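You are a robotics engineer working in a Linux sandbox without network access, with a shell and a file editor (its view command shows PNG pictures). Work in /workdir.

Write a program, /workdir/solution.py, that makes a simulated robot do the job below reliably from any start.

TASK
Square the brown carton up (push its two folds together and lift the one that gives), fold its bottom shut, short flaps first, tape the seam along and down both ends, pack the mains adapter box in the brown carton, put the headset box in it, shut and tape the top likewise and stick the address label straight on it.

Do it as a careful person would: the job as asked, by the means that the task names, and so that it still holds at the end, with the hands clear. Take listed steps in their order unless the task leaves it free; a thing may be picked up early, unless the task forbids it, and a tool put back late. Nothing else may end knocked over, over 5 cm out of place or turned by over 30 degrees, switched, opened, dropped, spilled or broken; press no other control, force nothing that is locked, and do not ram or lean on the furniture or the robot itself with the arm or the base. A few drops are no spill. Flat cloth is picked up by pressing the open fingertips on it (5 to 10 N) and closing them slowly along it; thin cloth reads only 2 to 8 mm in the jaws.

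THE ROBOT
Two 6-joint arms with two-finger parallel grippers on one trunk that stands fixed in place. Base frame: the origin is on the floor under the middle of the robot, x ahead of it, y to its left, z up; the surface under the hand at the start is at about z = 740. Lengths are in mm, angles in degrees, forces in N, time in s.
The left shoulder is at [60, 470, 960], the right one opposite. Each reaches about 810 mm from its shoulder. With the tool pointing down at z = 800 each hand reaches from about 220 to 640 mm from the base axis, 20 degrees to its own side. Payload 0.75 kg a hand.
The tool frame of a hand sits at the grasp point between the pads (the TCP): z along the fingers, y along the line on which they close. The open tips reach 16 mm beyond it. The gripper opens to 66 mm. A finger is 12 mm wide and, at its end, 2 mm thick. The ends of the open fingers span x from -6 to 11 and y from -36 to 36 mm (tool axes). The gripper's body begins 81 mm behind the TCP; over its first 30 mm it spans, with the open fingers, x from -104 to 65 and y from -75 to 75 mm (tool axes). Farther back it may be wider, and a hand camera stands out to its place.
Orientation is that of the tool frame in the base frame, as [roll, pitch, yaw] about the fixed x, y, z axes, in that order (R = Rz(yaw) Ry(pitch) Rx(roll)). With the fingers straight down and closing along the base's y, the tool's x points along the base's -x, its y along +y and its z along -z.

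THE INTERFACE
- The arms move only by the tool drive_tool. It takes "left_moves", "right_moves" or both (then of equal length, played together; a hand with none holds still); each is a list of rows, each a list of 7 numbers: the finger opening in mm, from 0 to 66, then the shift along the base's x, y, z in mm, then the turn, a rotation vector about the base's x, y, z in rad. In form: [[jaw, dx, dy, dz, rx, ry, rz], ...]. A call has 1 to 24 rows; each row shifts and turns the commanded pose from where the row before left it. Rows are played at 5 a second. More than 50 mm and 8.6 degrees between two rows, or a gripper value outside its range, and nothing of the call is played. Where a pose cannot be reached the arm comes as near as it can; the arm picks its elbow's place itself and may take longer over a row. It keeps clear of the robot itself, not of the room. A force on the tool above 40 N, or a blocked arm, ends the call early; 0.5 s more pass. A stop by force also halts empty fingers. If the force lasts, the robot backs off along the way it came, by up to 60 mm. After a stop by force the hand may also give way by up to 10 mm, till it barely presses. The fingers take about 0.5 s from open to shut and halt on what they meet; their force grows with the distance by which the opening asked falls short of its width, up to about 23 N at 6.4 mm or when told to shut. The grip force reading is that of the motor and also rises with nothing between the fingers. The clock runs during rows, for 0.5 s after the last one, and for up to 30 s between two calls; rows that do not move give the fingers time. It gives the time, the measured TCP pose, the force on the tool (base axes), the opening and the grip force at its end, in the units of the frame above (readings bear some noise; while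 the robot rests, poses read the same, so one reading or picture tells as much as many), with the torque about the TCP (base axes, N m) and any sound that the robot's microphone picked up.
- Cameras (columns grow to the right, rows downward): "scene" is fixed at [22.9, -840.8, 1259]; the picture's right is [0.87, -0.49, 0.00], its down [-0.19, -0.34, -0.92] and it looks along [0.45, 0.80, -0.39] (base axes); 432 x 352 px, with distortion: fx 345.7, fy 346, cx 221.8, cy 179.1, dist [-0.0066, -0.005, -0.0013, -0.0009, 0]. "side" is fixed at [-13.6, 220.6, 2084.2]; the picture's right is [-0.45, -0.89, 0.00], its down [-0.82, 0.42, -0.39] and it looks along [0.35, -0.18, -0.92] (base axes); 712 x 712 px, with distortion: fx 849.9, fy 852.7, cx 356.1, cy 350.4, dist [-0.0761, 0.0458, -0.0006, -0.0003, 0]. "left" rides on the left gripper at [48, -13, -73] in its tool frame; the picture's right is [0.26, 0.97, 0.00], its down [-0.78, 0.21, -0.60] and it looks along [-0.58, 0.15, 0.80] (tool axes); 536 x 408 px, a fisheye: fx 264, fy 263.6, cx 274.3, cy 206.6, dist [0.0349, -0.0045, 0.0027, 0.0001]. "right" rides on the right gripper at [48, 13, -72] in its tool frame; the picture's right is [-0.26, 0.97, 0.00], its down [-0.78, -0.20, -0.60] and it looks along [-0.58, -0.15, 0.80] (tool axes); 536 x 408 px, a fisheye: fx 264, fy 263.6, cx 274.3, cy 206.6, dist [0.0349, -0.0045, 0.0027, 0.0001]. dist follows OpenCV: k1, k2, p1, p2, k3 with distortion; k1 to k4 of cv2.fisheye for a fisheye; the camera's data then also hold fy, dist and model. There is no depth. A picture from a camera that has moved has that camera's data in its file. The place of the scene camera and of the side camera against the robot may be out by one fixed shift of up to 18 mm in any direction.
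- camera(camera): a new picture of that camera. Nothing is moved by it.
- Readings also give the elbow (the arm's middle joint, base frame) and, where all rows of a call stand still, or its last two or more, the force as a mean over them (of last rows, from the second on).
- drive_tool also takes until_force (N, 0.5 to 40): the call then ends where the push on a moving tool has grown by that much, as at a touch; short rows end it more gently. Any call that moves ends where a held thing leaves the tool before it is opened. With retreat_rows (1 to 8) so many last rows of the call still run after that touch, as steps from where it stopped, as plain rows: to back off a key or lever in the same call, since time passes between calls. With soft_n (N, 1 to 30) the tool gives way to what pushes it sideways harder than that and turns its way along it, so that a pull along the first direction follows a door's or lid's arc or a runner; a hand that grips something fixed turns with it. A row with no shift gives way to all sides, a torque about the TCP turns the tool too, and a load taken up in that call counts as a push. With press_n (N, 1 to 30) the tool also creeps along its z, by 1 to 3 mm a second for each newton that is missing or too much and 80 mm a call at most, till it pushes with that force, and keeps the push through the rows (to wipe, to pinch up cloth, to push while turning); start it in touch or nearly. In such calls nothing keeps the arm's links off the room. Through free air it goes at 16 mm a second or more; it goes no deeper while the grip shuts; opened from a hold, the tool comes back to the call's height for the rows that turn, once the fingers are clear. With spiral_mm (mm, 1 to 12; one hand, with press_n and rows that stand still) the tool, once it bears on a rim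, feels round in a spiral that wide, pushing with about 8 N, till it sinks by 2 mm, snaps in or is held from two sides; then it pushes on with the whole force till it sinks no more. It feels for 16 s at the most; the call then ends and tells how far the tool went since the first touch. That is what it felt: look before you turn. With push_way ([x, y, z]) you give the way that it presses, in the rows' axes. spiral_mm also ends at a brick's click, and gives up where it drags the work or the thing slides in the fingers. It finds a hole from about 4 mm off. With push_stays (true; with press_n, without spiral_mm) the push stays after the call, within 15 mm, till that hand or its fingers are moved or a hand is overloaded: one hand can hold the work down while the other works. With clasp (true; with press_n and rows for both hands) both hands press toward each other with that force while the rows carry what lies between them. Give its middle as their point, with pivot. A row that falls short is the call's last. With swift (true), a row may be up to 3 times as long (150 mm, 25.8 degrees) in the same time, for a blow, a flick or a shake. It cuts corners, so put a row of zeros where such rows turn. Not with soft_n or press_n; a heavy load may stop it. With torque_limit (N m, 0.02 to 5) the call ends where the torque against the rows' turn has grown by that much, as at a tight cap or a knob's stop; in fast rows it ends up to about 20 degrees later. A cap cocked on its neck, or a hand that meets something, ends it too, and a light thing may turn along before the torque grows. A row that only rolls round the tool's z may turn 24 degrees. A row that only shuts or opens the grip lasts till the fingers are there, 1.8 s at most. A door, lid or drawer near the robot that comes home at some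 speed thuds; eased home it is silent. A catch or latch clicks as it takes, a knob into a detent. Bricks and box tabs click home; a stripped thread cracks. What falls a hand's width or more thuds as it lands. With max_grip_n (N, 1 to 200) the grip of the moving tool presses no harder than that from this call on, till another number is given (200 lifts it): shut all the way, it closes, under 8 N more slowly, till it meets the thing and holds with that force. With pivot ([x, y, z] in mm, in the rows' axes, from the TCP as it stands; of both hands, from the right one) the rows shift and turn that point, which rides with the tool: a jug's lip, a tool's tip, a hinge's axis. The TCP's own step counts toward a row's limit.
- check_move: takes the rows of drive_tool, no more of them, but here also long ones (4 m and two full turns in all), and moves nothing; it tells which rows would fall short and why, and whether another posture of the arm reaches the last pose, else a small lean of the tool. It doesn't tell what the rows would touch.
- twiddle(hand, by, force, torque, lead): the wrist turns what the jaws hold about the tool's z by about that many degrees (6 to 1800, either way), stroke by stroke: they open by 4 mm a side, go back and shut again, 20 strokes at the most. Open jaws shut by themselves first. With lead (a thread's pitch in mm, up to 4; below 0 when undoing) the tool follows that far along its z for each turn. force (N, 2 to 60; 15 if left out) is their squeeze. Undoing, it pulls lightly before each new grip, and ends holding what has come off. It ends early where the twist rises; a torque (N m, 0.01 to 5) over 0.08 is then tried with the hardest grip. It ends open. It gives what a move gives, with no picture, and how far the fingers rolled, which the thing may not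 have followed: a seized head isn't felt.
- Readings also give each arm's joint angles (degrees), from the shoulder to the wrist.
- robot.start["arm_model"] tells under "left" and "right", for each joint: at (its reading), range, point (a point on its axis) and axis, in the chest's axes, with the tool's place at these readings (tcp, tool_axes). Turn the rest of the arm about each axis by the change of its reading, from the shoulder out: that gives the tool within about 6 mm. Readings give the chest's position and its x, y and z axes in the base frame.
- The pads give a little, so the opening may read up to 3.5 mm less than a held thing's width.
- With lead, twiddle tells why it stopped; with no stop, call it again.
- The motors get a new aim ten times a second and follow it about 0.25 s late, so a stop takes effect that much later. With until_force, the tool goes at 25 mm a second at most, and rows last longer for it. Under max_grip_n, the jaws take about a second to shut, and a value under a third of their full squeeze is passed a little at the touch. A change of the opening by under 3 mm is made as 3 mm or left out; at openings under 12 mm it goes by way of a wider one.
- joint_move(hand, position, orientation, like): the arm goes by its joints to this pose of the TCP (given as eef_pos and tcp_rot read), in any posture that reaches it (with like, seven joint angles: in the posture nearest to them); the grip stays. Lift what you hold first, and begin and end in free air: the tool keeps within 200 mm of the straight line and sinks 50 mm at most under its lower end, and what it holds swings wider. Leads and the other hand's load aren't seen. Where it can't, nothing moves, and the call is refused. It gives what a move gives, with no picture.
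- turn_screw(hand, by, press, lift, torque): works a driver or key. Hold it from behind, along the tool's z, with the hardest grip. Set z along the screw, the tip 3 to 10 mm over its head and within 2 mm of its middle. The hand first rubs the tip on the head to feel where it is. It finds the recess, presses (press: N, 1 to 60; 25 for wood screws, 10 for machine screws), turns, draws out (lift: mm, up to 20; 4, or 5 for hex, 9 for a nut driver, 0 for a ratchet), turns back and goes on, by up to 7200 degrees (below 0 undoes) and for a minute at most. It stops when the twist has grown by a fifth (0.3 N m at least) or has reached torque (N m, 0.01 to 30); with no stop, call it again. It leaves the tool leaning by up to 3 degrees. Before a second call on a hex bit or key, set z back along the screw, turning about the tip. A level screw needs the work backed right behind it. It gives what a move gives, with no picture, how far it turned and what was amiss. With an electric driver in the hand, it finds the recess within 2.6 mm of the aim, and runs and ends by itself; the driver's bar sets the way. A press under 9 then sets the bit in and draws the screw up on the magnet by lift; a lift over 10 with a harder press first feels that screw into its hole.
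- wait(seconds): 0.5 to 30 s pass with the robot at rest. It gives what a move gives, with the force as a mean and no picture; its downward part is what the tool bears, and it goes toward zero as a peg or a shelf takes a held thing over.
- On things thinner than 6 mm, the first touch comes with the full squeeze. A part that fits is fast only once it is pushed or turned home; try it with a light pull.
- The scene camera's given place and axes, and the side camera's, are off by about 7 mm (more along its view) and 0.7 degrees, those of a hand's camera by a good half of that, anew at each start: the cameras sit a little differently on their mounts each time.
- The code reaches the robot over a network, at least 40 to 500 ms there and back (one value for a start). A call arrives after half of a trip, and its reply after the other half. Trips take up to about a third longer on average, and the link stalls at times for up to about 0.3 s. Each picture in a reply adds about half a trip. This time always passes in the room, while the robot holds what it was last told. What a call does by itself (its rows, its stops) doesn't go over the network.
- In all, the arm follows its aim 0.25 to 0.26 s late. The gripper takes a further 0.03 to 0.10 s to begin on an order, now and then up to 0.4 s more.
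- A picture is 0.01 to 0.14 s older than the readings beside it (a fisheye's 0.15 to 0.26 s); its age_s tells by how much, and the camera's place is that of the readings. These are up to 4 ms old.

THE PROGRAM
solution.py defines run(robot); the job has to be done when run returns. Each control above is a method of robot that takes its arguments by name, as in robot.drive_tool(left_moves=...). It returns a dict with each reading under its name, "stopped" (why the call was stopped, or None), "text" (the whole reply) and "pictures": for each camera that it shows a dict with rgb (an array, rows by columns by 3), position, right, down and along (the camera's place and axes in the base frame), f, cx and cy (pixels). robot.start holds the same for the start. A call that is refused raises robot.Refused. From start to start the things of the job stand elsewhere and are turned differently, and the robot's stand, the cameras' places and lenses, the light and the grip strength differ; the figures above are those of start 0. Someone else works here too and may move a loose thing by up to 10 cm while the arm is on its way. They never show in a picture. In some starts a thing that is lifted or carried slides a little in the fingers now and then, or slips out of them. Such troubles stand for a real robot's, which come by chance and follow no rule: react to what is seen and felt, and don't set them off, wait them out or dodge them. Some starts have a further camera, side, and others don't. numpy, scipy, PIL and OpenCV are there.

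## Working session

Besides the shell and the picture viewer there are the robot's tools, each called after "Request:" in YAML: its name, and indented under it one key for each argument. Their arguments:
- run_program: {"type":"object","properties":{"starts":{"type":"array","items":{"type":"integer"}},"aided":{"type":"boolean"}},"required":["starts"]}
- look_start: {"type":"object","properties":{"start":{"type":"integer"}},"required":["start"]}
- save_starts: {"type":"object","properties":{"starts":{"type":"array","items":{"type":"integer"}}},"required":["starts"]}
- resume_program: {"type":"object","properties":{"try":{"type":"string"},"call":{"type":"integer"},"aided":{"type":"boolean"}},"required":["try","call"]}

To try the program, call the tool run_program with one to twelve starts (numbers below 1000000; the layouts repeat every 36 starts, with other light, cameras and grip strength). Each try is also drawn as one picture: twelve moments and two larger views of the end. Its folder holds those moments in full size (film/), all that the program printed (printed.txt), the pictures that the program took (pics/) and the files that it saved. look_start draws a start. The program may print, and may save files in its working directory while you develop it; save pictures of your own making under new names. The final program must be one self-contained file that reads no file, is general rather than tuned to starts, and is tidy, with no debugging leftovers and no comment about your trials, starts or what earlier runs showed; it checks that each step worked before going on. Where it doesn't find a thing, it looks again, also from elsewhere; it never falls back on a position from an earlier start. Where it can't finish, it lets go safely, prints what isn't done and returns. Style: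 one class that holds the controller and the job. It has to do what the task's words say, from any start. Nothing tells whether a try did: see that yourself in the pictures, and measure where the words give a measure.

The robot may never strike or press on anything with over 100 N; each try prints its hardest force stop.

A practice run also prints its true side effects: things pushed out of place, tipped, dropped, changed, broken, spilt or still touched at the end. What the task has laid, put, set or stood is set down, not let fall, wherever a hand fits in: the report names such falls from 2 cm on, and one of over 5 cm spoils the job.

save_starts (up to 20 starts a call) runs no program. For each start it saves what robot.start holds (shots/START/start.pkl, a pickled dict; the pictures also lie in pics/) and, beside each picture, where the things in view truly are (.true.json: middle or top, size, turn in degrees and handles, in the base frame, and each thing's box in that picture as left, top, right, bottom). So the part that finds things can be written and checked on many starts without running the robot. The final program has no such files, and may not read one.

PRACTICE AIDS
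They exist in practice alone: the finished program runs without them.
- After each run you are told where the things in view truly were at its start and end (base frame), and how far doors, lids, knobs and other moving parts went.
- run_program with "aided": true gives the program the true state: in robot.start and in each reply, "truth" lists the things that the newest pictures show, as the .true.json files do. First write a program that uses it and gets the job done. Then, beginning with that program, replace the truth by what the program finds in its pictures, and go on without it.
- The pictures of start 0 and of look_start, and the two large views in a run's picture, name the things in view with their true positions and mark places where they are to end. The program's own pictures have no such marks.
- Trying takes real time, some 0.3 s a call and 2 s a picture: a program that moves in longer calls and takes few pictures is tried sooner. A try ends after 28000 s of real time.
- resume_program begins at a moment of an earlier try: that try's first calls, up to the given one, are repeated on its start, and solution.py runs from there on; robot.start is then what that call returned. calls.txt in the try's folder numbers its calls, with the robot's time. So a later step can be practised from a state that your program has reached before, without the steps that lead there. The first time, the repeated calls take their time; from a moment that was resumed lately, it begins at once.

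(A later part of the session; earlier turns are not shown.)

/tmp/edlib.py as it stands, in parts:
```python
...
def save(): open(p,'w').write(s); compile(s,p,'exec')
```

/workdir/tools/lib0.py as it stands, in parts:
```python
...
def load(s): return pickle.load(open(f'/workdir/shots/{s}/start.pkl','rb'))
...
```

```bash
cd /workdir; ls runs/098_start223/pics | grep png | awk -F_ '$1>=360 && $1<=460' | tr '\n' ' '; python3 - <<'E'
from PIL import Image
import glob
d='runs/098_start223/'
fs=[d+'film/09_903s.png']+[f for f in sorted(glob.glob(d+'pics/*.png')) if 375<=int(f.split('/')[-1][:3])<=425]
print(fs)
out=Image.new('RGB',(536*3,408*3))
for i,f in enumerate(fs[:9]):
    im=Image.open(f); print(im.size); im.thumbnail((536,408)); out.paste(im,(536*(i%3),408*(i//3)))
out.save('/tmp/a.png')
E
```

```text
363_left.png 371_right.png 374_right.png 379_right.png 391_right.png 422_right.png 427_left.png 428_right.png 433_left.png 458_left.png 459_right.png ['runs/098_start223/film/09_903s.png', 'runs/098_start223/pics/379_right.png', 'runs/098_start223/pics/391_right.png', 'runs/098_start223/pics/422_right.png']
(640, 400)
(536, 408)
(536, 408)
(536, 408)
```

View /tmp/a.png

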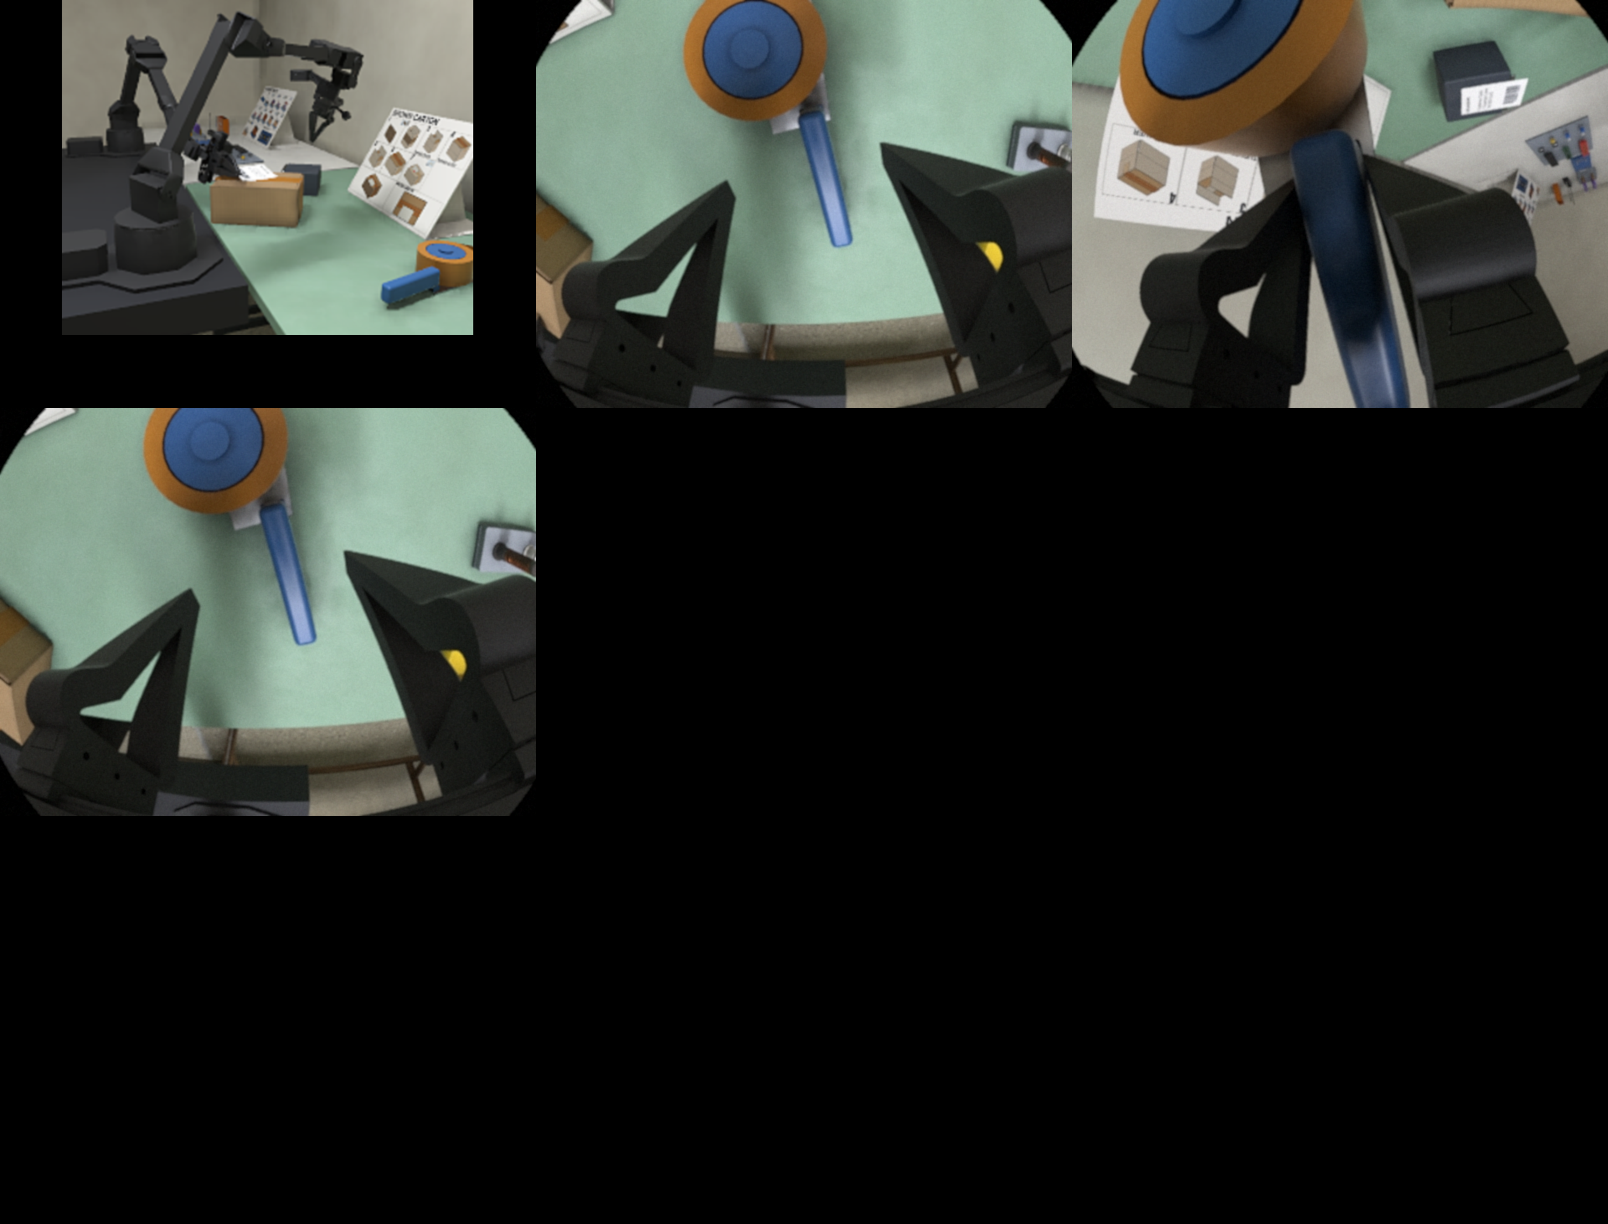

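```bash
cd /workdir; python3 - <<'E'
from PIL import Image
import glob
d='runs/098_start223/'
out=Image.new('RGB',(536*3,408*2))
im=Image.open(d+'film/09_903s.png').crop((200,130,410,290)).resize((536,408),Image.LANCZOS); out.paste(im,(0,0))
for i,f in enumerate(['427_left','428_right','433_left','458_left','459_right'],1):
    im=Image.open(d+'pics/'+f+'.png'); out.paste(im,(536*(i%3),408*(i//3)))
out.save('/tmp/a.png')
E
```

```text
(no output)
```

View /tmp/a.png

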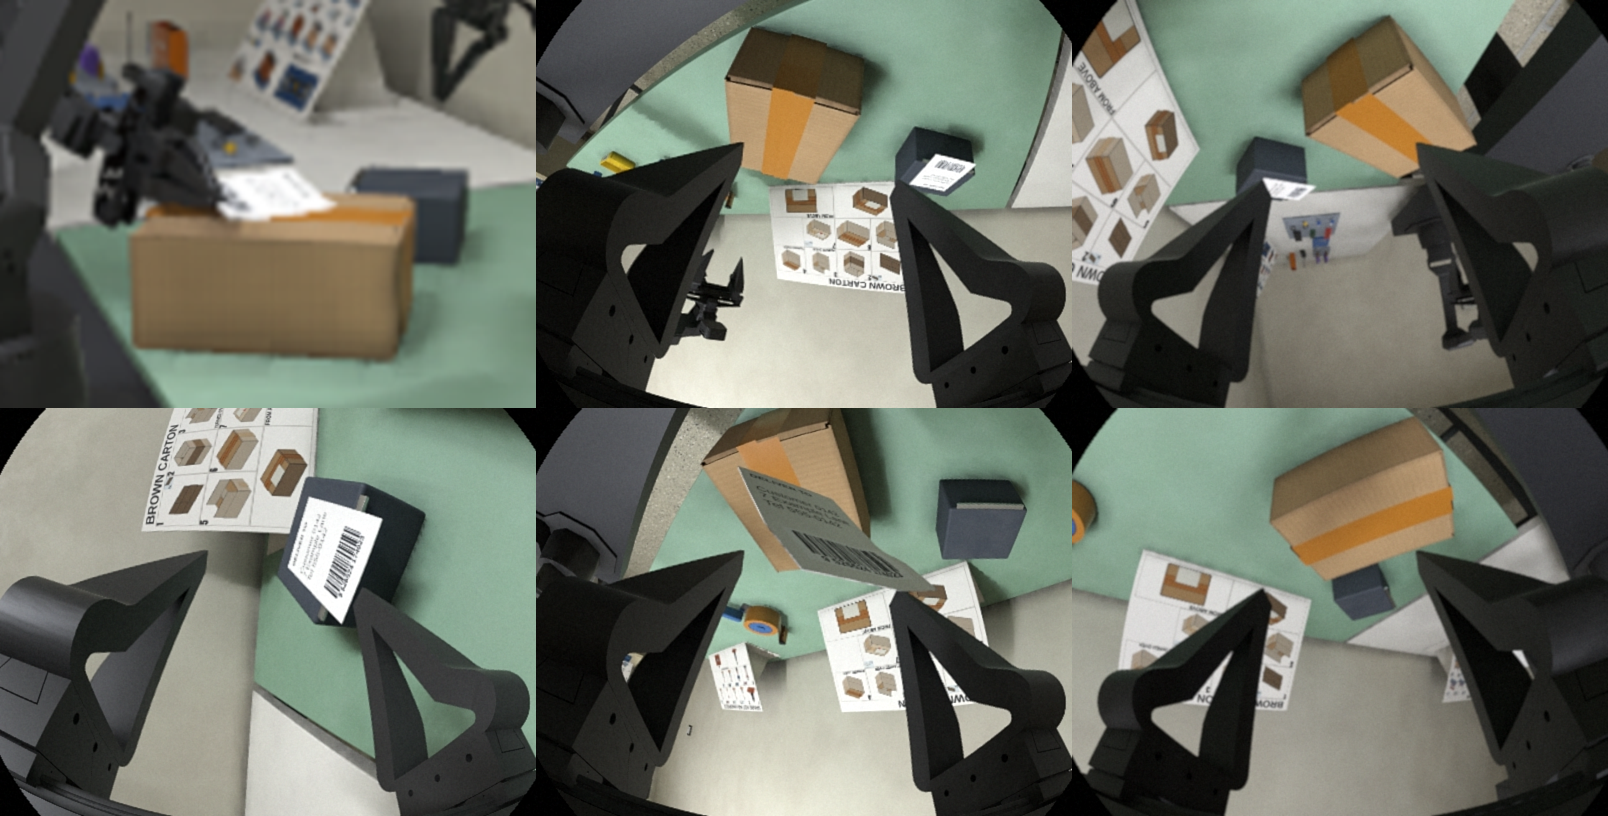

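```bash
cd /workdir; python3 - <<'E'
from PIL import Image
import glob
d='runs/098_start223/'
out=Image.new('RGB',(536*3,408))
for i,f in enumerate(['08_768s','09_903s','10_1057s']):
    im=Image.open(d+'film/'+f+'.png').crop((200,130,410,290)).resize((536,408),Image.LANCZOS); out.paste(im,(536*i,0))
out.save('/tmp/a.png')
E
cat runs/098_start223/pics/433_left.json | head -c 1200; echo; sed -n 345,392p runs/098_start223/calls.txt | tr '\n' ';'; sed -n 836,865p src/main.py; sed -n 322,356p src/main.py
```

```text
{"position": [380.2, 182.7, 916.6], "right": [-0.3624, -0.0415, -0.9311], "down": [0.046, 0.997, -0.0624], "along": [0.9309, -0.0654, -0.3595], "f": 264.0, "cx": 274.3, "cy": 206.6, "fy": 263.6, "dist": [0.0349, -0.0045, 0.0027, 0.0001], "model": "fisheye", "age_s": 0.209}
345 759.9 s drive_tool;346 762.4 s drive_tool;347 768.0 s drive_tool;348 771.6 s drive_tool;349 773.9 s drive_tool;350 775.1 s drive_tool;351 777.8 s drive_tool;352 780.3 s drive_tool;353 783.6 s drive_tool;354 786.3 s drive_tool;355 791.8 s drive_tool;356 797.6 s drive_tool;357 801.0 s drive_tool;358 805.5 s drive_tool;359 807.5 s drive_tool;360 810.4 s drive_tool;361 815.5 s drive_tool;362 817.6 s drive_tool;363 819.8 s drive_tool;364 821.8 s drive_tool;365 827.5 s drive_tool;366 830.1 s drive_tool;367 832.4 s drive_tool;368 838.0 s drive_tool;369 840.1 s drive_tool;370 841.9 s drive_tool;371 843.8 s drive_tool;372 845.1 s wait;373 845.4 s camera;374 851.4 s drive_tool;375 855.8 s drive_tool;376 857.2 s wait;377 857.5 s camera;378 858.0 s camera;379 864.3 s drive_tool;380 870.0 s drive_tool;381 871.9 s drive_tool;382 873.2 s wait;383 873.5 s camera;384 875.3 s drive_tool;385 876.8 s drive_tool;386 880.0 s drive_tool;387 882.0 s drive_tool;388 884.9 s drive_tool;389 890.6 s drive_tool;390 896.2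 s drive_tool;391 898.3 s drive_tool;392 900.3 s drive_tool;        """Make sure, from where the hands hover, that the carton is still there."""
        if self.trial is None:
            carton, agree, share = self.fit_carton(self.snap(*hands), **doubt)
            moved = norm(carton[:2] - self.carton[:2])
            self.expect(agree > 30 and moved < 30 and share > 0.38 + moved / 90, "the carton has moved")
            self.assume(carton, self.top)

    def look_for(self, name, hand):
        """Find a thing again: from where the hand is, then from above its last place, then all about."""
        last = self.things.get(name)
        spots = [] if last is None else [None, last[:2]]
        for spot in spots + [vec(x, -y * SIDE[hand]) for x, y in ((380, 300), (560, 300), (420, 60), (420, 540))]:
            if spot is not None:
                self.swing(**self.viewpoints([hand], vec(*spot, TABLE), 380, 15))
            place = self.find(name, self.snap(hand), last)
            if place is not None:
                self.things[name] = place
                return last is not None and norm(place[:2] - last[:2]) < 12 and abs(wrap(place[2] - last[2], 180)) < 8
        raise RuntimeError(f"the {name} is not to be seen")

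    def close_in(self, name, hand, hover):
        """Bring a hand to hover() until a look from there finds the thing where it was thought to be."""
        for _ in range(4):
            self.swing(**{hand: hover()})
            if self.look_for(name, hand):
                return
        raise RuntimeError(f"the {name} does not stay in one place")

    # ---------------------------------------------------------------- erecting the carton

    def ease(self, *hands):
        """Aim pressing hands at where they have come to, so that they push with their force and no more."""
        self.move(**{hand: (self.goal[hand][0] - self.lag(hand), *self.goal[hand][1:]) for hand in hands})

    def swing(self, left=None, right=None):
        """Go by the joints through free air, arching over what stands in the way."""
        goals = {hand: goal for hand, goal in zip(HANDS, (left, right)) if goal is not None}
        if self.trial is not None:
            for hand, goal in goals.items():
                self.imagine(hand, goal, None)
            return
        curves = {hand: self.arch(hand, self.solve(hand, *goal[:3])[0]) for hand, goal in goals.items()}
        count = 1
        for hand, curve in curves.items():
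            qs = np.array([curve(t) for t in np.linspace(0, 1, 13)])
            poses = [self.tool(hand, q) for q in qs]
            count = max(count, 12 * np.abs(np.diff(qs, axis=0)).max() / 9, *(
                12 * max(norm(b[0] - a[0]) / 34, norm(rotvec(b[1] @ a[1].T)) / 0.12) for a, b in zip(poses, poses[1:])))
        times = np.arange(1, math.ceil(count) + 1) / math.ceil(count)
        self.goal.update(goals)
        self.play({hand: [(curve(t), goals[hand][3], np.zeros(6)) for t in times] for hand, curve in curves.items()})

    def arch(self, hand, goal):
        start = self.aim[hand]

        def curve(height):
            return lambda t: start + t * (goal - start) - vec(0, height * sin(180 * t), 0, 0, 0, 0)

        def cost(height):
            points = np.vstack([self.hand_points(hand, curve(height)(t), 66) for t in np.linspace(0.1, 0.9, 9)])
            return 0.3 * height + sum(max(0, 30 - room) for room in self.clearances(points, True).values())

        return curve(min(range(0, 25, 4), key=cost))

    def settle(self):
```

View /tmp/a.png

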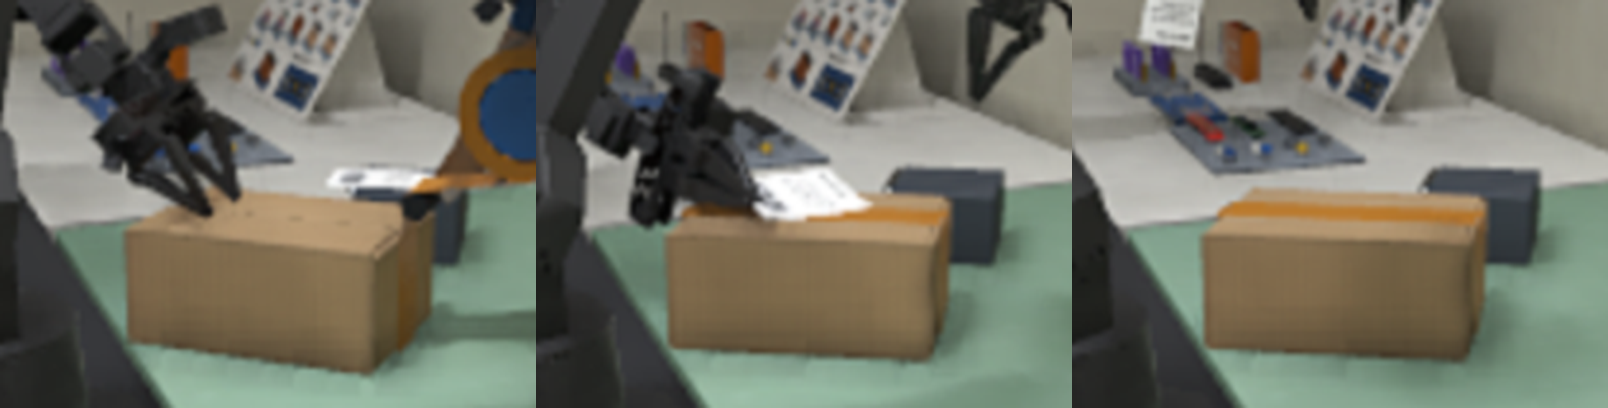

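```bash
cd /workdir; python3 - <<'E'
import json,cv2,numpy as np
d='runs/098_start223/pics/'
def bp(f,px,z):
    j=json.load(open(d+f+'.json')); K=np.array([[j['f'],0,j['cx']],[0,j['fy'],j['cy']],[0,0,1]])
    n=cv2.fisheye.undistortPoints(np.array([px],float),K,np.array(j['dist']))[0]
    R=np.array([j['right'],j['down'],j['along']]); o=np.array(j['position'])
    r=np.c_[n,np.ones(len(n))]@R; p=o+r*((z-o[2])/r[:,2])[:,None]
    v=p[1]-p[0]; print(f,p[:,:2].round(),p[:,:2].mean(0).round(),np.degrees(np.arctan2(v[1],v[0])).round(1))
bp('427_left',[(797-536,96),(783-536,177)],843)
bp('428_right',[(1366-1072,106),(1432-1072,170)],843)
bp('459_right',[(1452-1072,500-408),(1296-1072,552-408)],843)
bp('427_left',[(942-536,160),(929-536,190)],815)
E
grep -n "label\|Label" runs/098_start223/printed.txt; tail -30 runs/098_start223/printed.txt | cut -c1-400
```

```text
427_left [[ 297.  -16.]
 [ 462. -153.]] [379. -84.] -39.8
428_right [[ 443. -150.]
 [ 286.   26.]] [364. -62.] 131.6
459_right [[ 282.  -19.]
 [ 469. -140.]] [375. -79.] -33.1
427_left [[521. 111.]
 [636.  76.]] [579.  93.] -17.3
1:Could not stick the label on: the label is not on the carton.
2:Could not stick the label on: the address label is not to be seen.
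3:Could not stick the label on: the address label is not to be seen.
4:Could not stick the label on: the address label is not to be seen.
5:Could not stick the label on: the address label is not to be seen.
6:Not done: stick the label on.
Could not stick the label on: the label is not on the carton.
Could not stick the label on: the address label is not to be seen.
Could not stick the label on: the address label is not to be seen.
Could not stick the label on: the address label is not to be seen.
Could not stick the label on: the address label is not to be seen.
Not done: stick the label on.
```

```bash
cd /workdir; ls runs/098_start223/pics | head -8; python3 - <<'E'
from PIL import Image
d='runs/098_start223/'
im=Image.open(d+'film/09_903s.png').crop((250,170,370,250)).resize((1200,800),Image.BICUBIC); im.save('/tmp/a.png')
E
ls runs/097_start209/film runs/098_start22?/film | grep -A0 "_[789][0-9][0-9]s" | head -0; for r in runs/098_start2*; do echo $r $(ls $r/film | tr '\n' ' ') $(tail -1 $r/calls.txt); done
```

```text
000_left.json
000_left.png
000_right.json
000_right.png
000_scene.json
000_scene.png
000_side.json
000_side.png
runs/098_start216 00_0s.png 01_50s.png 02_76s.png 03_121s.png 04_152s.png 05_216s.png 06_267s.png 07_378s.png 08_465s.png 09_640s.png 10_753s.png 11_852s.png 401 852.1 s drive_tool
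runs/098_start217 00_0s.png 01_60s.png 02_85s.png 03_122s.png 04_182s.png 05_234s.png 06_325s.png 07_411s.png 08_569s.png 09_782s.png 10_867s.png 11_965s.png 444 964.2 s drive_tool
runs/098_start218 00_0s.png 01_24s.png 02_84s.png 03_114s.png 04_164s.png 05_207s.png 06_298s.png 07_372s.png 08_519s.png 09_641s.png 10_858s.png 11_928s.png 429 927.9 s drive_tool
runs/098_start219 00_0s.png 01_25s.png 02_74s.png 03_102s.png 04_149s.png 05_194s.png 06_273s.png 07_342s.png 08_478s.png 09_596s.png 10_779s.png 11_824s.png 412 823.9 s drive_tool
runs/098_start220 00_0s.png 01_24s.png 02_79s.png 03_109s.png 04_161s.png 05_203s.png 06_285s.png 07_356s.png 08_490s.png 09_606s.png 10_795s.png 11_859s.png 437 859.4 s drive_tool
runs/098_start221 00_0s.png 01_28s.png 02_76s.png 03_98s.png 04_154s.png 05_194s.png 06_272s.png 07_345s.png 08_479s.png 09_592s.png 10_775s.png 11_852s.png 401 851.8 s drive_tool
runs/098_start222 00_0s.png 01_25s.png 02_84s.png 03_130s.png 04_175s.png 05_231s.png 06_305s.png 07_383s.png 08_484s.png 09_602s.png 10_783s.png 11_954s.png 444 954.0 s drive_tool
runs/098_start223 00_0s.png 01_54s.png 02_96s.png 03_139s.png 04_205s.png 05_289s.png 06_402s.png 07_558s.png 08_768s.png 09_903s.png 10_1057s.png 11_1199s.png 545 1198.9 s drive_tool
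runs/098_start224 00_0s.png 01_44s.png 02_66s.png 03_107s.png 04_139s.png 05_199s.png 06_257s.png 07_361s.png 08_448s.png 09_616s.png 10_729s.png 11_813s.png 414 812.8 s drive_tool
runs/098_start225 00_0s.png 01_54s.png 02_80s.png 03_120s.png 04_172s.png 05_243s.png 06_304s.png 07_420s.png 08_579s.png 09_758s.png 10_844s.png 11_968s.png 436 968.3 s drive_tool
runs/098_start226 00_0s.png 01_55s.png 02_79s.png 03_124s.png 04_185s.png 05_233s.png 06_330s.png 07_414s.png 08_573s.png 09_788s.png 10_876s.png 11_971s.png 415 971.0 s drive_tool
runs/098_start227 00_0s.png 01_25s.png 02_72s.png 03_101s.png 04_147s.png 05_187s.png 06_267s.png 07_334s.png 08_467s.png 09_575s.png 10_752s.png 11_810s.png 394 810.1 s drive_tool
```

View /tmp/a.png

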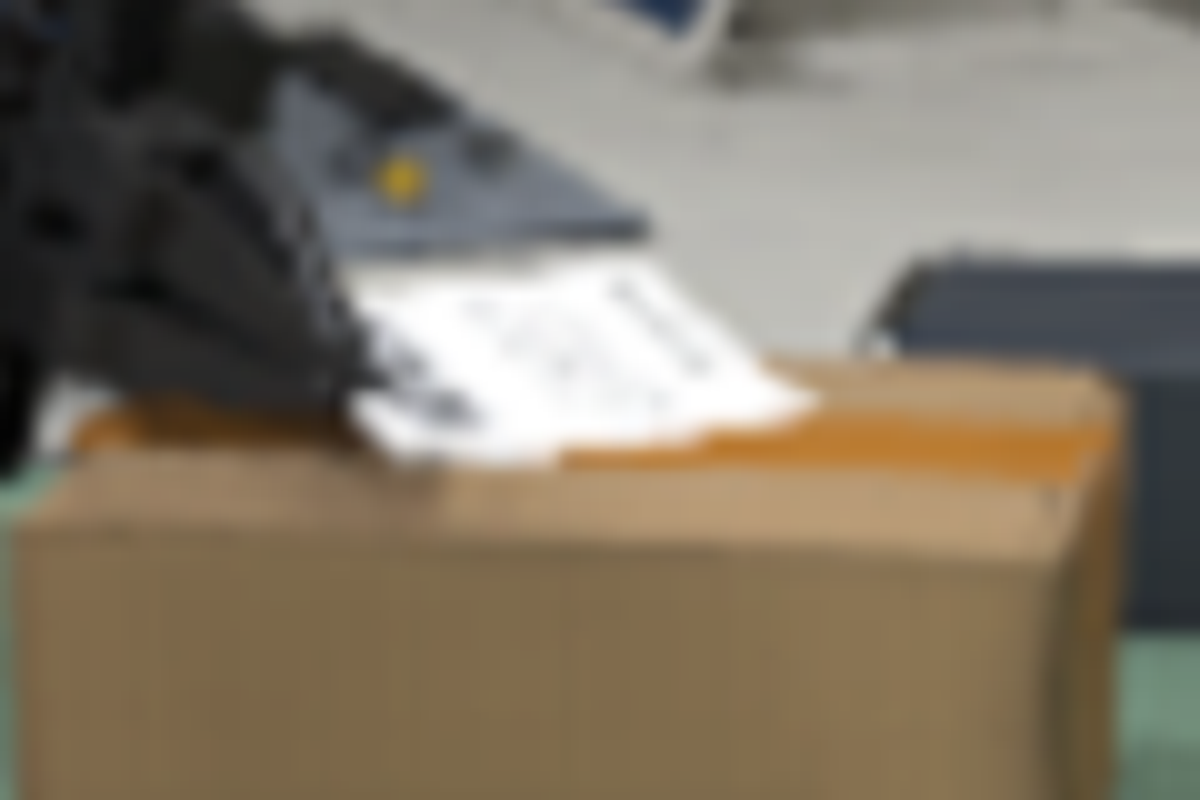

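```bash
cd /workdir; sed -n 83,321p src/main.py
```

```text
EYE, NOUGHT = np.eye(3), np.zeros(3)
X, Y, Z = EYE
HANDS = ("left", "right")
SIDE = {"left": -1, "right": 1}

# The arms: geometry, joint ranges and how far the soft joints give (degrees per N m).
SHOULDER = {"left": vec(60, 470, 960), "right": vec(60, -470, 960)}
UPPER_ARM, FOREARM, TOOL, REACH = 305.94, 300, 199.7, 599
LOWEST, HIGHEST = vec(-175, -104, 2, -175, -105, -175), vec(175, 70, 178, 175, 126, 175)
COMPLIANCE = vec(0.6, 0.4, 0.35, 0.7, 0.7, 2.5)

# The hand, in its tool frame.
TIP, CORNER = vec(5, 0, 16), vec(8.7, 0, 16)
FINGER = np.array([(x, y, z) for xs, y, z in (((-1, 11), 2, 16), ((-8, 14), 7, 0), ((-16, 18), 13, -20),
                                              ((-32, -5, 22), 24, -52)) for x in xs], float)
FINGER_END = np.vstack([grid((-1, 8.7), (33, 34.1), (16,)), grid((-7.6, 16.8), (33, 46.9), (-20,))])
BODY = np.vstack([grid((-36, 22), range(-75, 76, 30), (-81, -111)), grid((-104, -70), (-22, 22), (-88, -125)),
                  grid((65,), (-26, 0, 26), (-70, -98)), disc(0, 0, 46, -150)[::3],
                  grid((-28, 28), (-28, 28), (-215,))])

# Pictures are redrawn as by a pinhole camera; WOBBLE is how far a camera may be from where it is reckoned.
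PICTURE, FOCAL, CENTRE = (720, 520), 240, vec(360, 260)
WOBBLE = vec(2.5, 2.5, 2.5, 0.35, 0.35, 0.35)

# Planning: the cells of the table's map, the room to keep from things, and the cost of parking a box.
XS, YS = np.arange(100, 900, 10), np.arange(-800, 560, 10)
ROOM, PARKING = 18, 4

# The things. The carton's upper hinges are at SLEEVE while it stands on open flaps, else at UPRIGHT.
TABLE, SLEEVE, UPRIGHT = 740, 916, 842
CARTON, ADAPTER, HEADSET, LABEL, GUN = "carton", "mains adapter box", "headset box", "address label", "tape gun"
BOXES = {ADAPTER: ("teal", vec(100, 54, 36)), HEADSET: ("pink", vec(85, 52, 32))}
BEHIND = {ADAPTER: 21, HEADSET: -26}  # Each is packed by the end that comes to lie in the carton's middle.
ROLLS = {ADAPTER: (0, 90), HEADSET: (0, 90), LABEL: (0,), GUN: (0,)}  # How each may lie, about its long axis.
LABEL_Z, GUN_Z, GUN_WEIGHT = 815, 769, 4.3
ROLLER, NOSE = vec(141, -51, 0), vec(153, -14, -29)
GUN_PARTS = [grid((-152, -25), (-26, -7), (-15, 15)), disc(35, 10, 35, 24.5)]
GUN_BODY = np.vstack([disc(35, 10, 53, -27, 27)[::3], grid((100, 153), (-63, -20), (-29, 29))])
# Room that each thing takes: middle, half sizes, corner radius and height, in its own frame.
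SOLIDS = {LABEL: [(26, 0, 59, 60, 0, 75), (0, 0, 57, 38, 0, 77)],
          GUN: [(-88, -16, 66, 11, 0, 46), (35, 10, 0, 0, 53, 60), (110, -35, 43, 28, 0, 58)]}


class Packer:
    """The controller and the job."""

    def __init__(self, robot):
        self.robot = robot
        self.reading = robot.start
        self.heard = ""
        self.offset = {hand: np.zeros(6) for hand in HANDS}
        self.goal, self.aim, self.sent, self.push, self.drift, self.lens, self.mount, self.tint = ({} for _ in range(8))
        self.jaw, self.held = dict.fromkeys(HANDS, 66.0), dict.fromkeys(HANDS)
        for hand in HANDS:
            self.resync(hand)
            self.set_up_camera(hand)
        self.trial = None
        self.things, self.plan = {}, {}
        self.rolled = dict.fromkeys(ROLLS, 0)
        self.failed_grasps, self.behind = [], 0
        self.edge, self.bare, self.backdrop = None, None, None
        self.top, self.carton, self.along, self.across = None, None, X, Y
        self.grip, self.gun_home, self.gun_astray, self.taped, self.label_pulled = None, None, False, set(), False

    # ---------------------------------------------------------------- kinematics

    @staticmethod
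    def links(hand, q):
        """The tool's position and axes, and each joint's axis and a point on it."""
        side, shoulder = SIDE[hand], SHOULDER[hand]
        base = rot(Z, side * q[0])
        elbow = shoulder + base @ rot(Y, q[1]) @ vec(60, 0, 300)
        fore = base @ rot(Y, q[1] + q[2])
        wrist = elbow + FOREARM * fore[:, 2]
        rolled = fore @ rot(Z, side * q[3])
        axes = rolled @ rot(Y, q[4]) @ rot(Z, side * q[5])
        joints = np.array([side * Z, base[:, 1], base[:, 1], side * fore[:, 2], rolled[:, 1], side * axes[:, 2]])
        return wrist + TOOL * axes[:, 2], axes, joints, np.array([shoulder, shoulder, elbow, wrist, wrist, wrist])

    def tool(self, hand, q=None):
        """The tool's position and axes at these joint angles, or where it is aimed."""
        return self.links(hand, self.aim[hand] if q is None else q)[:2]

    def joints(self, hand):
        return np.delete(vec(*self.reading[hand + "_joint angles"]), 2) + self.offset[hand]

    def fingertip(self, hand):
        position, axes = self.tool(hand, self.joints(hand))
        return position + axes @ TIP

    def gap(self, hand):
        return self.reading[hand + "_finger_gap"]

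    def margin(self, hand, q):
        read = q - self.offset[hand]
        return min((read - LOWEST).min(), (HIGHEST - read).min())

    def solve(self, hand, point, axes, part, like=None):
        """Joint angles that bring a part of the tool to a point, and by how much the tool had to lean for it."""
        side, outward, lever = SIDE[hand], point - SHOULDER[hand], part + TOOL * Z
        for slack in range(26):
            leant = rot(cross(axes @ lever, outward), slack) @ axes if slack else axes
            wrist = outward - leant @ lever
            far = norm(wrist)
            if not 100 < far < REACH:
                continue
            turn, rise = np.degrees([math.atan2(wrist[1], wrist[0]), math.acos(wrist[2] / far)])
            upper = math.degrees(math.acos((UPPER_ARM ** 2 + far ** 2 - FOREARM ** 2) / (2 * UPPER_ARM * far)))
            lower = math.degrees(math.acos((FOREARM ** 2 + far ** 2 - UPPER_ARM ** 2) / (2 * FOREARM * far)))
            m = (rot(Z, turn) @ rot(Y, rise + lower)).T @ leant
            postures = [np.r_[side * turn, rise - upper - 11.31, upper + lower + 11.31, np.degrees(
                [side * math.atan2(s * m[1, 2], s * m[0, 2]), s * math.acos(max(-1, min(1, m[2, 2]))),
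                 side * math.atan2(s * m[2, 1], -s * m[2, 0])])] for s in ((1,) if like is None else (1, -1))]
            q = postures[0] if like is None else min(postures, key=lambda p: np.abs(p - like).sum())
            if self.margin(hand, q) > 1:
                return q, slack
        raise RuntimeError(f"the {hand} arm cannot reach {point.round()}")

    def command(self, hand, q, push):
        """The pose to command so that the soft joints come to q against weight, friction and a push."""
        position, axes, joints, points = self.links(hand, q)

        def torques(point, force):
            return (np.cross(point - points, force) * joints).sum(1) / 1000

        weight = sum(torques(point, -10 * mass * Z) * (np.arange(6) <= last) for mass, point, last in
                     ((1.0, points[2], 1), (0.6, points[3], 2), (0.9, points[3] + 80 * axes[:, 2], 5)))
        bend = COMPLIANCE * (torques(position, push[:3]) + joints @ push[3:])
        friction = vec(0.32, 0.2, 0.28, 0.15, 0.15, 0.33) + abs(weight) * vec(0, 0.058, 0.055, 0, 0, 0)
        sag = -weight * vec(0, 0.13, 0.12, 0.6, 0.6, 0)
        if hand == "right" and self.grip is not None:
            load = COMPLIANCE * torques(position + axes @ vec(52, 0, 45), GUN_WEIGHT * Z)
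            sag, friction = sag + load, friction + 0.15 * abs(load)
        change = q - self.aim[hand] + 0.3 * (bend - COMPLIANCE * (
            torques(position, self.push[hand][:3]) + joints @ self.push[hand][3:]))
        self.drift[hand] = np.clip(self.drift[hand] + change / 0.1, -1, 1)
        self.aim[hand], self.push[hand] = q, push
        return self.tool(hand, q - self.offset[hand] + bend + sag + friction * self.drift[hand])

    # ---------------------------------------------------------------- moving

    @staticmethod
    def pose(point, axes, jaw, force=NOUGHT, part=TIP):
        """A waypoint that brings a part of the tool to a point and pushes there with a force."""
        return point, axes, part, jaw, force

    def shifted(self, hand, shift, jaw=None):
        point, axes, part, opening, _ = self.goal[hand]
        return point + shift, axes, part, opening if jaw is None else jaw, NOUGHT

    def lag(self, hand):
        """The way from where the hand's working part is to where it is aimed."""
        if self.trial is not None:
            return NOUGHT
        position, axes = self.tool(hand, self.joints(hand))
        return self.goal[hand][0] - position - axes @ self.goal[hand][2]

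    def note(self, reply):
        self.reading = reply
        self.heard += reply.get("heard") or ""

    def resync(self, hand):
        self.aim[hand], self.push[hand], self.drift[hand] = self.joints(hand), np.zeros(6), np.zeros(6)
        self.sent[hand] = self.tool(hand, self.aim[hand] - self.offset[hand])
        self.goal[hand] = self.pose(*self.tool(hand), self.jaw[hand], part=NOUGHT)

    def anchor(self, hand, waypoint):
        """Go to a pose in free air by an absolute move, from which later rows are counted."""
        q = self.solve(hand, *waypoint[:3], self.aim[hand])[0]
        position, axes = self.sent[hand] = self.command(hand, q, np.zeros(6))
        self.goal[hand], read = waypoint, q - self.offset[hand]
        self.note(self.robot.joint_move(
            hand=hand, position=position.tolist(), like=np.insert(read, 2, 0).tolist(),
            orientation=Rotation.from_matrix(axes).as_euler("xyz", degrees=True).tolist()))

    def play(self, paths, **options):
        """Drive the hands through lists of (joint angles, jaw, push)."""
        for first in range(0, max(map(len, paths.values())), 24):
            rows = {hand + "_moves": [self.row(hand, *point) for point in path[first:first + 24]]
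                    for hand, path in paths.items()}
            self.note(self.robot.drive_tool(**rows, **options))
            trouble = self.reading["stopped"] or next((key for key in self.reading if "out of reach" in key), None)
            if trouble:
                for hand in HANDS:
                    self.resync(hand)
                    if hand in paths and "left the tool" in trouble:
                        self.held[hand] = None
                raise RuntimeError(f"a move was cut short ({trouble})")

    def row(self, hand, q, jaw, push):
        position, axes = self.command(hand, q, push)
        was_position, was_axes = self.sent[hand]
        shift, turn = position - was_position, rotvec(axes @ was_axes.T)
        shift, turn = unit(shift) * min(norm(shift), 49.5), unit(turn) * min(norm(turn), 0.149)
        self.sent[hand] = was_position + shift, Rotation.from_rotvec(turn).as_matrix() @ was_axes
        self.jaw[hand] = jaw
        return [float(jaw), *shift.tolist(), *turn.tolist()]

    def move(self, left=None, right=None, step=30, turn=6, **options):
        """Move one hand or both along straight lines through waypoints, by about step mm a row."""
        routes = {hand: route if isinstance(route, list) else [route]
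                  for hand, route in zip(HANDS, (left, right)) if route is not None}
        if self.trial is not None:
            for hand, route in routes.items():
                for waypoint in route:
                    self.imagine(hand, waypoint, self.aim[hand])
            return
        last = {hand: self.goal[hand] for hand in routes}
        paths = {hand: [(self.aim[hand],)] for hand in routes}
        for goals in zip(*routes.values()):
            legs = {hand: (last[hand], goal, rotvec(goal[1] @ last[hand][1].T)) for hand, goal in zip(routes, goals)}
            count = math.ceil(max(max(norm(b[0] - b[1] @ b[2] - a[0] + a[1] @ a[2]) / step, norm(b[4] - a[4]) / 2.5,
                                      math.degrees(norm(spin)) / turn, 1) for a, b, spin in legs.values()) - 1e-6)
            for hand, (a, b, spin) in legs.items():
                for t in np.arange(1, count + 1) / count:
                    point, part, force = (a[i] + t * (b[i] - a[i]) for i in (0, 2, 4))
                    axes = rot(spin, t * math.degrees(norm(spin))) @ a[1]
                    before = paths[hand][-1][0]
                    q = self.solve(hand, point, axes, part, before)[0]
                    self.expect(np.abs(q - before).max() < 60 or abs(q[4]) < 12, f"the {hand} wrist would whirl")
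                    paths[hand].append((q, b[3], np.r_[force, cross(axes @ part, force) / 1000]))
                last[hand] = b
        self.goal.update(last)
        self.play(self.smoothed(paths), **options)

    @staticmethod
    def smoothed(paths):
        """The paths without their first points, and with further points where a joint has far to go."""
        finer = {hand: [] for hand in paths}
        for legs in zip(*(zip(path, path[1:]) for path in paths.values())):
            count = int(max(np.abs(b[0] - a[0]).max() for a, b in legs) // 25) + 1
            for hand, (a, b) in zip(paths, legs):
                finer[hand] += [(a[0] + (b[0] - a[0]) * (i + 1) / count, *b[1:]) for i in range(count)]
        return finer

    def both(self, waypoint, stages, **options):
        """Move both hands through waypoint(hand, *stage) for each stage."""
        self.move(*([waypoint(hand, *stage) for stage in stages] for hand in HANDS), **options)
```

```bash
cd /workdir; sed -n 356,456p src/main.py; cat tools/mock.py
```

```text
    def settle(self):
        self.note(self.robot.wait(seconds=0.5))

    def rest_pose(self, hand):
        return self.pose(vec(300, -300 * SIDE[hand], 1040), frame(-Z, -heading(45 * SIDE[hand])), 66)

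    @staticmethod
    def expect(condition, trouble):
        if not condition:
            raise RuntimeError(trouble)

    # ---------------------------------------------------------------- planning

    def hand_points(self, hand, q, jaw):
        position, axes = self.tool(hand, q)
        finger = FINGER + Y * jaw / 2
        points = [BODY, finger, finger * vec(1, -1, 1)]
        if hand == "right" and self.grip is not None:
            points.append((GUN_BODY - self.grip[0]) @ self.grip[1])
        return position + np.vstack(points) @ axes.T

    def clearances(self, points, with_carton=False):
        """How far a cloud of points keeps from each thing, the robot's stand and the leaflet."""
        solids = {name: (place, SOLIDS.get(name) or [(0, 0, *self.size(name)[:2] / 2, 0, self.size(name)[2])])
                  for name, place in self.things.items()}
        solids["stand"] = vec(0, 0, 0), [(0, 0, 182, 700, 0, 88), (60, 470, 0, 0, 130, 260), (60, -470, 0, 0, 130, 260)]
        if with_carton and self.carton is not None:
            corners = (np.vstack([part for _, part in self.carton_shape(self.carton)]) - self.at(0, 0, 0))
            halves = np.abs(corners @ self.along).max(), np.abs(corners @ self.across).max()
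            solids[CARTON] = self.carton, [(0, 0, *halves, 0, corners[:, 2].max() + self.at(0, 0, 0)[2] - TABLE)]
        room = {}
        for name, (place, parts) in solids.items():
            local = (points - vec(place[0], place[1], TABLE)) @ rot(Z, place[2])
            room[name] = math.inf
            for u, v, half_u, half_v, radius, height in parts:
                out = np.abs(local[:, :2] - (u, v)) - (half_u, half_v)
                aside = np.hypot(*np.maximum(out, 0).T) + np.minimum(out.max(1), 0) - radius
                above = local[:, 2] - height
                apart = np.hypot(np.maximum(aside, 0), np.maximum(above, 0)) + np.minimum(np.maximum(aside, above), 0)
                room[name] = min(room[name], apart.min())
        if self.backdrop is not None:
            foot = np.interp(points[:, 1], YS, self.backdrop)
            room["leaflet"] = np.maximum(foot + 0.33 * (points[:, 2] - TABLE) - points[:, 0], points[:, 2] - 1010).min()
        return room

    def imagine(self, hand, waypoint, like):
        q, slack = self.solve(hand, *waypoint[:3], like)
        self.aim[hand], self.goal[hand] = q, waypoint
        strain = slack + max(0, 6 - self.margin(hand, q)) + 0.7 * max(0, 11 - abs(q[4]))
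        self.expect(strain < self.trial["limit"] and (like is None or np.abs(q - like).max() < 120), "too awkward")
        self.trial["strain"] = max(self.trial["strain"], strain)
        self.trial["points"].append(self.hand_points(hand, q, waypoint[3]))

    def rehearse(self, motion, limit=math.inf, ignore=(), with_carton=False, beside=None, parking=math.inf):
        """Go through a motion in thought: how awkward and cramped it is, and the room that it takes.
        It may be done beside the open carton at a place. A box in the way costs no more than parking it."""
        kept = dict(vars(self), aim=dict(self.aim), goal=dict(self.goal), held=dict(self.held))
        try:
            if beside is not None:
                self.assume(np.r_[beside, 90, -15, 0, -15, 0], UPRIGHT)
            self.trial = trial = {"strain": 0, "cost": 0, "limit": limit, "points": []}
            motion()
            points = np.vstack(trial["points"])
            return trial["strain"] + trial["cost"] + sum(
                min(max(0, 3 * (3 - room) if name == "stand" else ROOM - room), parking if name in BOXES else math.inf)
                for name, room in self.clearances(points, with_carton).items() if name not in ignore), points
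        except RuntimeError:
            return math.inf, None
        finally:
            vars(self).update(kept)

    def choose(self, options, motion, dislike=lambda option: 0, **rehearsal):
        """The option with which a motion goes best, what that costs and the room that it takes."""
        best = None, math.inf, None
        for disliked, option in sorted(((dislike(option), option) for option in options), key=lambda pair: pair[0]):
            if disliked >= best[1]:
                break
            cost, points = self.rehearse(lambda: motion(option), best[1] - disliked, **rehearsal)
            if cost + disliked < best[1]:
                best = option, cost + disliked, points
        self.expect(best[0] is not None, "there is no way within the arms' reach")
        return best

    def assume(self, carton, top):
        """Take the carton to be at (x, y, yaw, skew and its near, right, far and left flaps' angles)."""
        self.top = top
        self.carton = None if carton is None else np.r_[carton, np.zeros(8 - len(carton))]
        if carton is not None:
            self.along, self.across = heading(carton[2]), heading(carton[2] + 90)
        if self.trial is not None:
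            blend = np.linspace(0, 1, 9)[:, None, None]
            edges = np.vstack([(part[:4] * blend + part[4:] * (1 - blend)).reshape(-1, 3)
                               for _, part in self.carton_shape(self.carton)])
            edges = edges[edges[:, 0] > 190]
            self.trial["points"] += [edges, edges[::3] + (edges.mean(0) - edges[::3]) * (0.5, 0.5, 0)]

    def at(self, a, b, z):
        return vec(*self.carton[:2], (self.top or TABLE) + z) + a * self.along + b * self.across

    # ---------------------------------------------------------------- seeing

"""offline rehearsal of the plan on the 36 layouts"""
import sys; sys.path.insert(0,'/workdir/tools')
from rep import *
LOUD=os.environ.get('LOUD'); LAY=pickle.load(open('/workdir/tools/layouts.pkl','rb'))
class M(Packer):
    loud=False
    def imagine(s,hand,w,like):
        if s.loud and s.depth==1:
            q,sl=s.solve(hand,*w[:3],like); st=sl+max(0,6-s.margin(hand,q))+.7*max(0,11-abs(q[4])); r={n[:9]:round(r) for n,r in s.clearances(s.hand_points(hand,q,w[3])).items() if r<(3 if n=='stand' else 15) and n not in BOXES}
            if st>2 or r: print('   ',[(f.name,f.lineno) for f in traceback.extract_stack() if f.filename.endswith('main.py') and f.name not in('move','swing','both','push','roll')][-1],hand,q.round(),'slack',sl,r)
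        super().imagine(hand,w,like)
    depth=0
    def rehearse(s,*a,**k):
        s.depth+=1
        try: return super().rehearse(*a,**k)
        finally: s.depth-=1
    def choose(s,options,motion,dislike=lambda o:0,**k):
        o,c,p=super().choose(options,motion,dislike,**k)
        if s.trial is None:
            s.loud=LOUD; s.rehearse(lambda:motion(o),**k); s.loud=False; own=c-dislike(o)
            s.out.append('%s%s%s'%(motion.__qualname__.split('.')[1][5:7] if 'motion' in motion.__name__ else motion.__name__[:2].replace('<l','P'),','.join('%.0f'%x for x in np.ravel(o)),' !%.0f%s'%(own,{n[:4]:round(r) for n,r in s.clearances(p).items() if r<(3 if n=='stand' else 15) and n not in BOXES} or '') if own>4.5 else ''))
        return o,c,p
    def take_box(s,name,behind): g=s.box_grasp(name,behind); s.out[-1]="TAKE"+name[0]+s.out[-1]
    def park_motion(s,*a): pass
    def play(s,*a,**k): pass
def mock(n):
    st=pickle.load(open('/workdir/shots/%d/start.pkl'%n,'rb'))
    class R: start=st; Refused=RuntimeError
    s=M(R()); s.out=[]; L=LAY[n]; T={k.replace('brown ',''):v for k,v in L['T'].items()}; s.edge=L['edge']; s.things=true_things(T); f=true_flat(T); s.assume(np.r_[f,2],None)
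    if GUN not in s.things: s.things[GUN]=vec(s.edge+240,L["end"]-850,10)
    s.backdrop=np.where(abs(YS-f[1])<230,s.edge+430,1000.)
    c=(grid(XS,YS)-f[:2])@rot(Z,f[2])[:2,:2]
    s.bare=(XS[:,None]>s.edge)&(YS<L['end']-5)&(XS[:,None]<np.minimum(s.backdrop,s.edge+560))&~(np.abs(c)<(190,130)).all(1).reshape(len(XS),-1)
    return s
if __name__=='__main__':
    for n in map(int,sys.argv[1:]) if sys.argv[1:] else range(36):
        s=mock(n); t=time.process_time()
        try: s.clear_the_way()
        except RuntimeError as e: s.out.append('FAIL '+str(e)[:20])
        print(n,'%.0fs'%(time.process_time()-t),' '.join(s.out).replace("'",''),flush=True)
```

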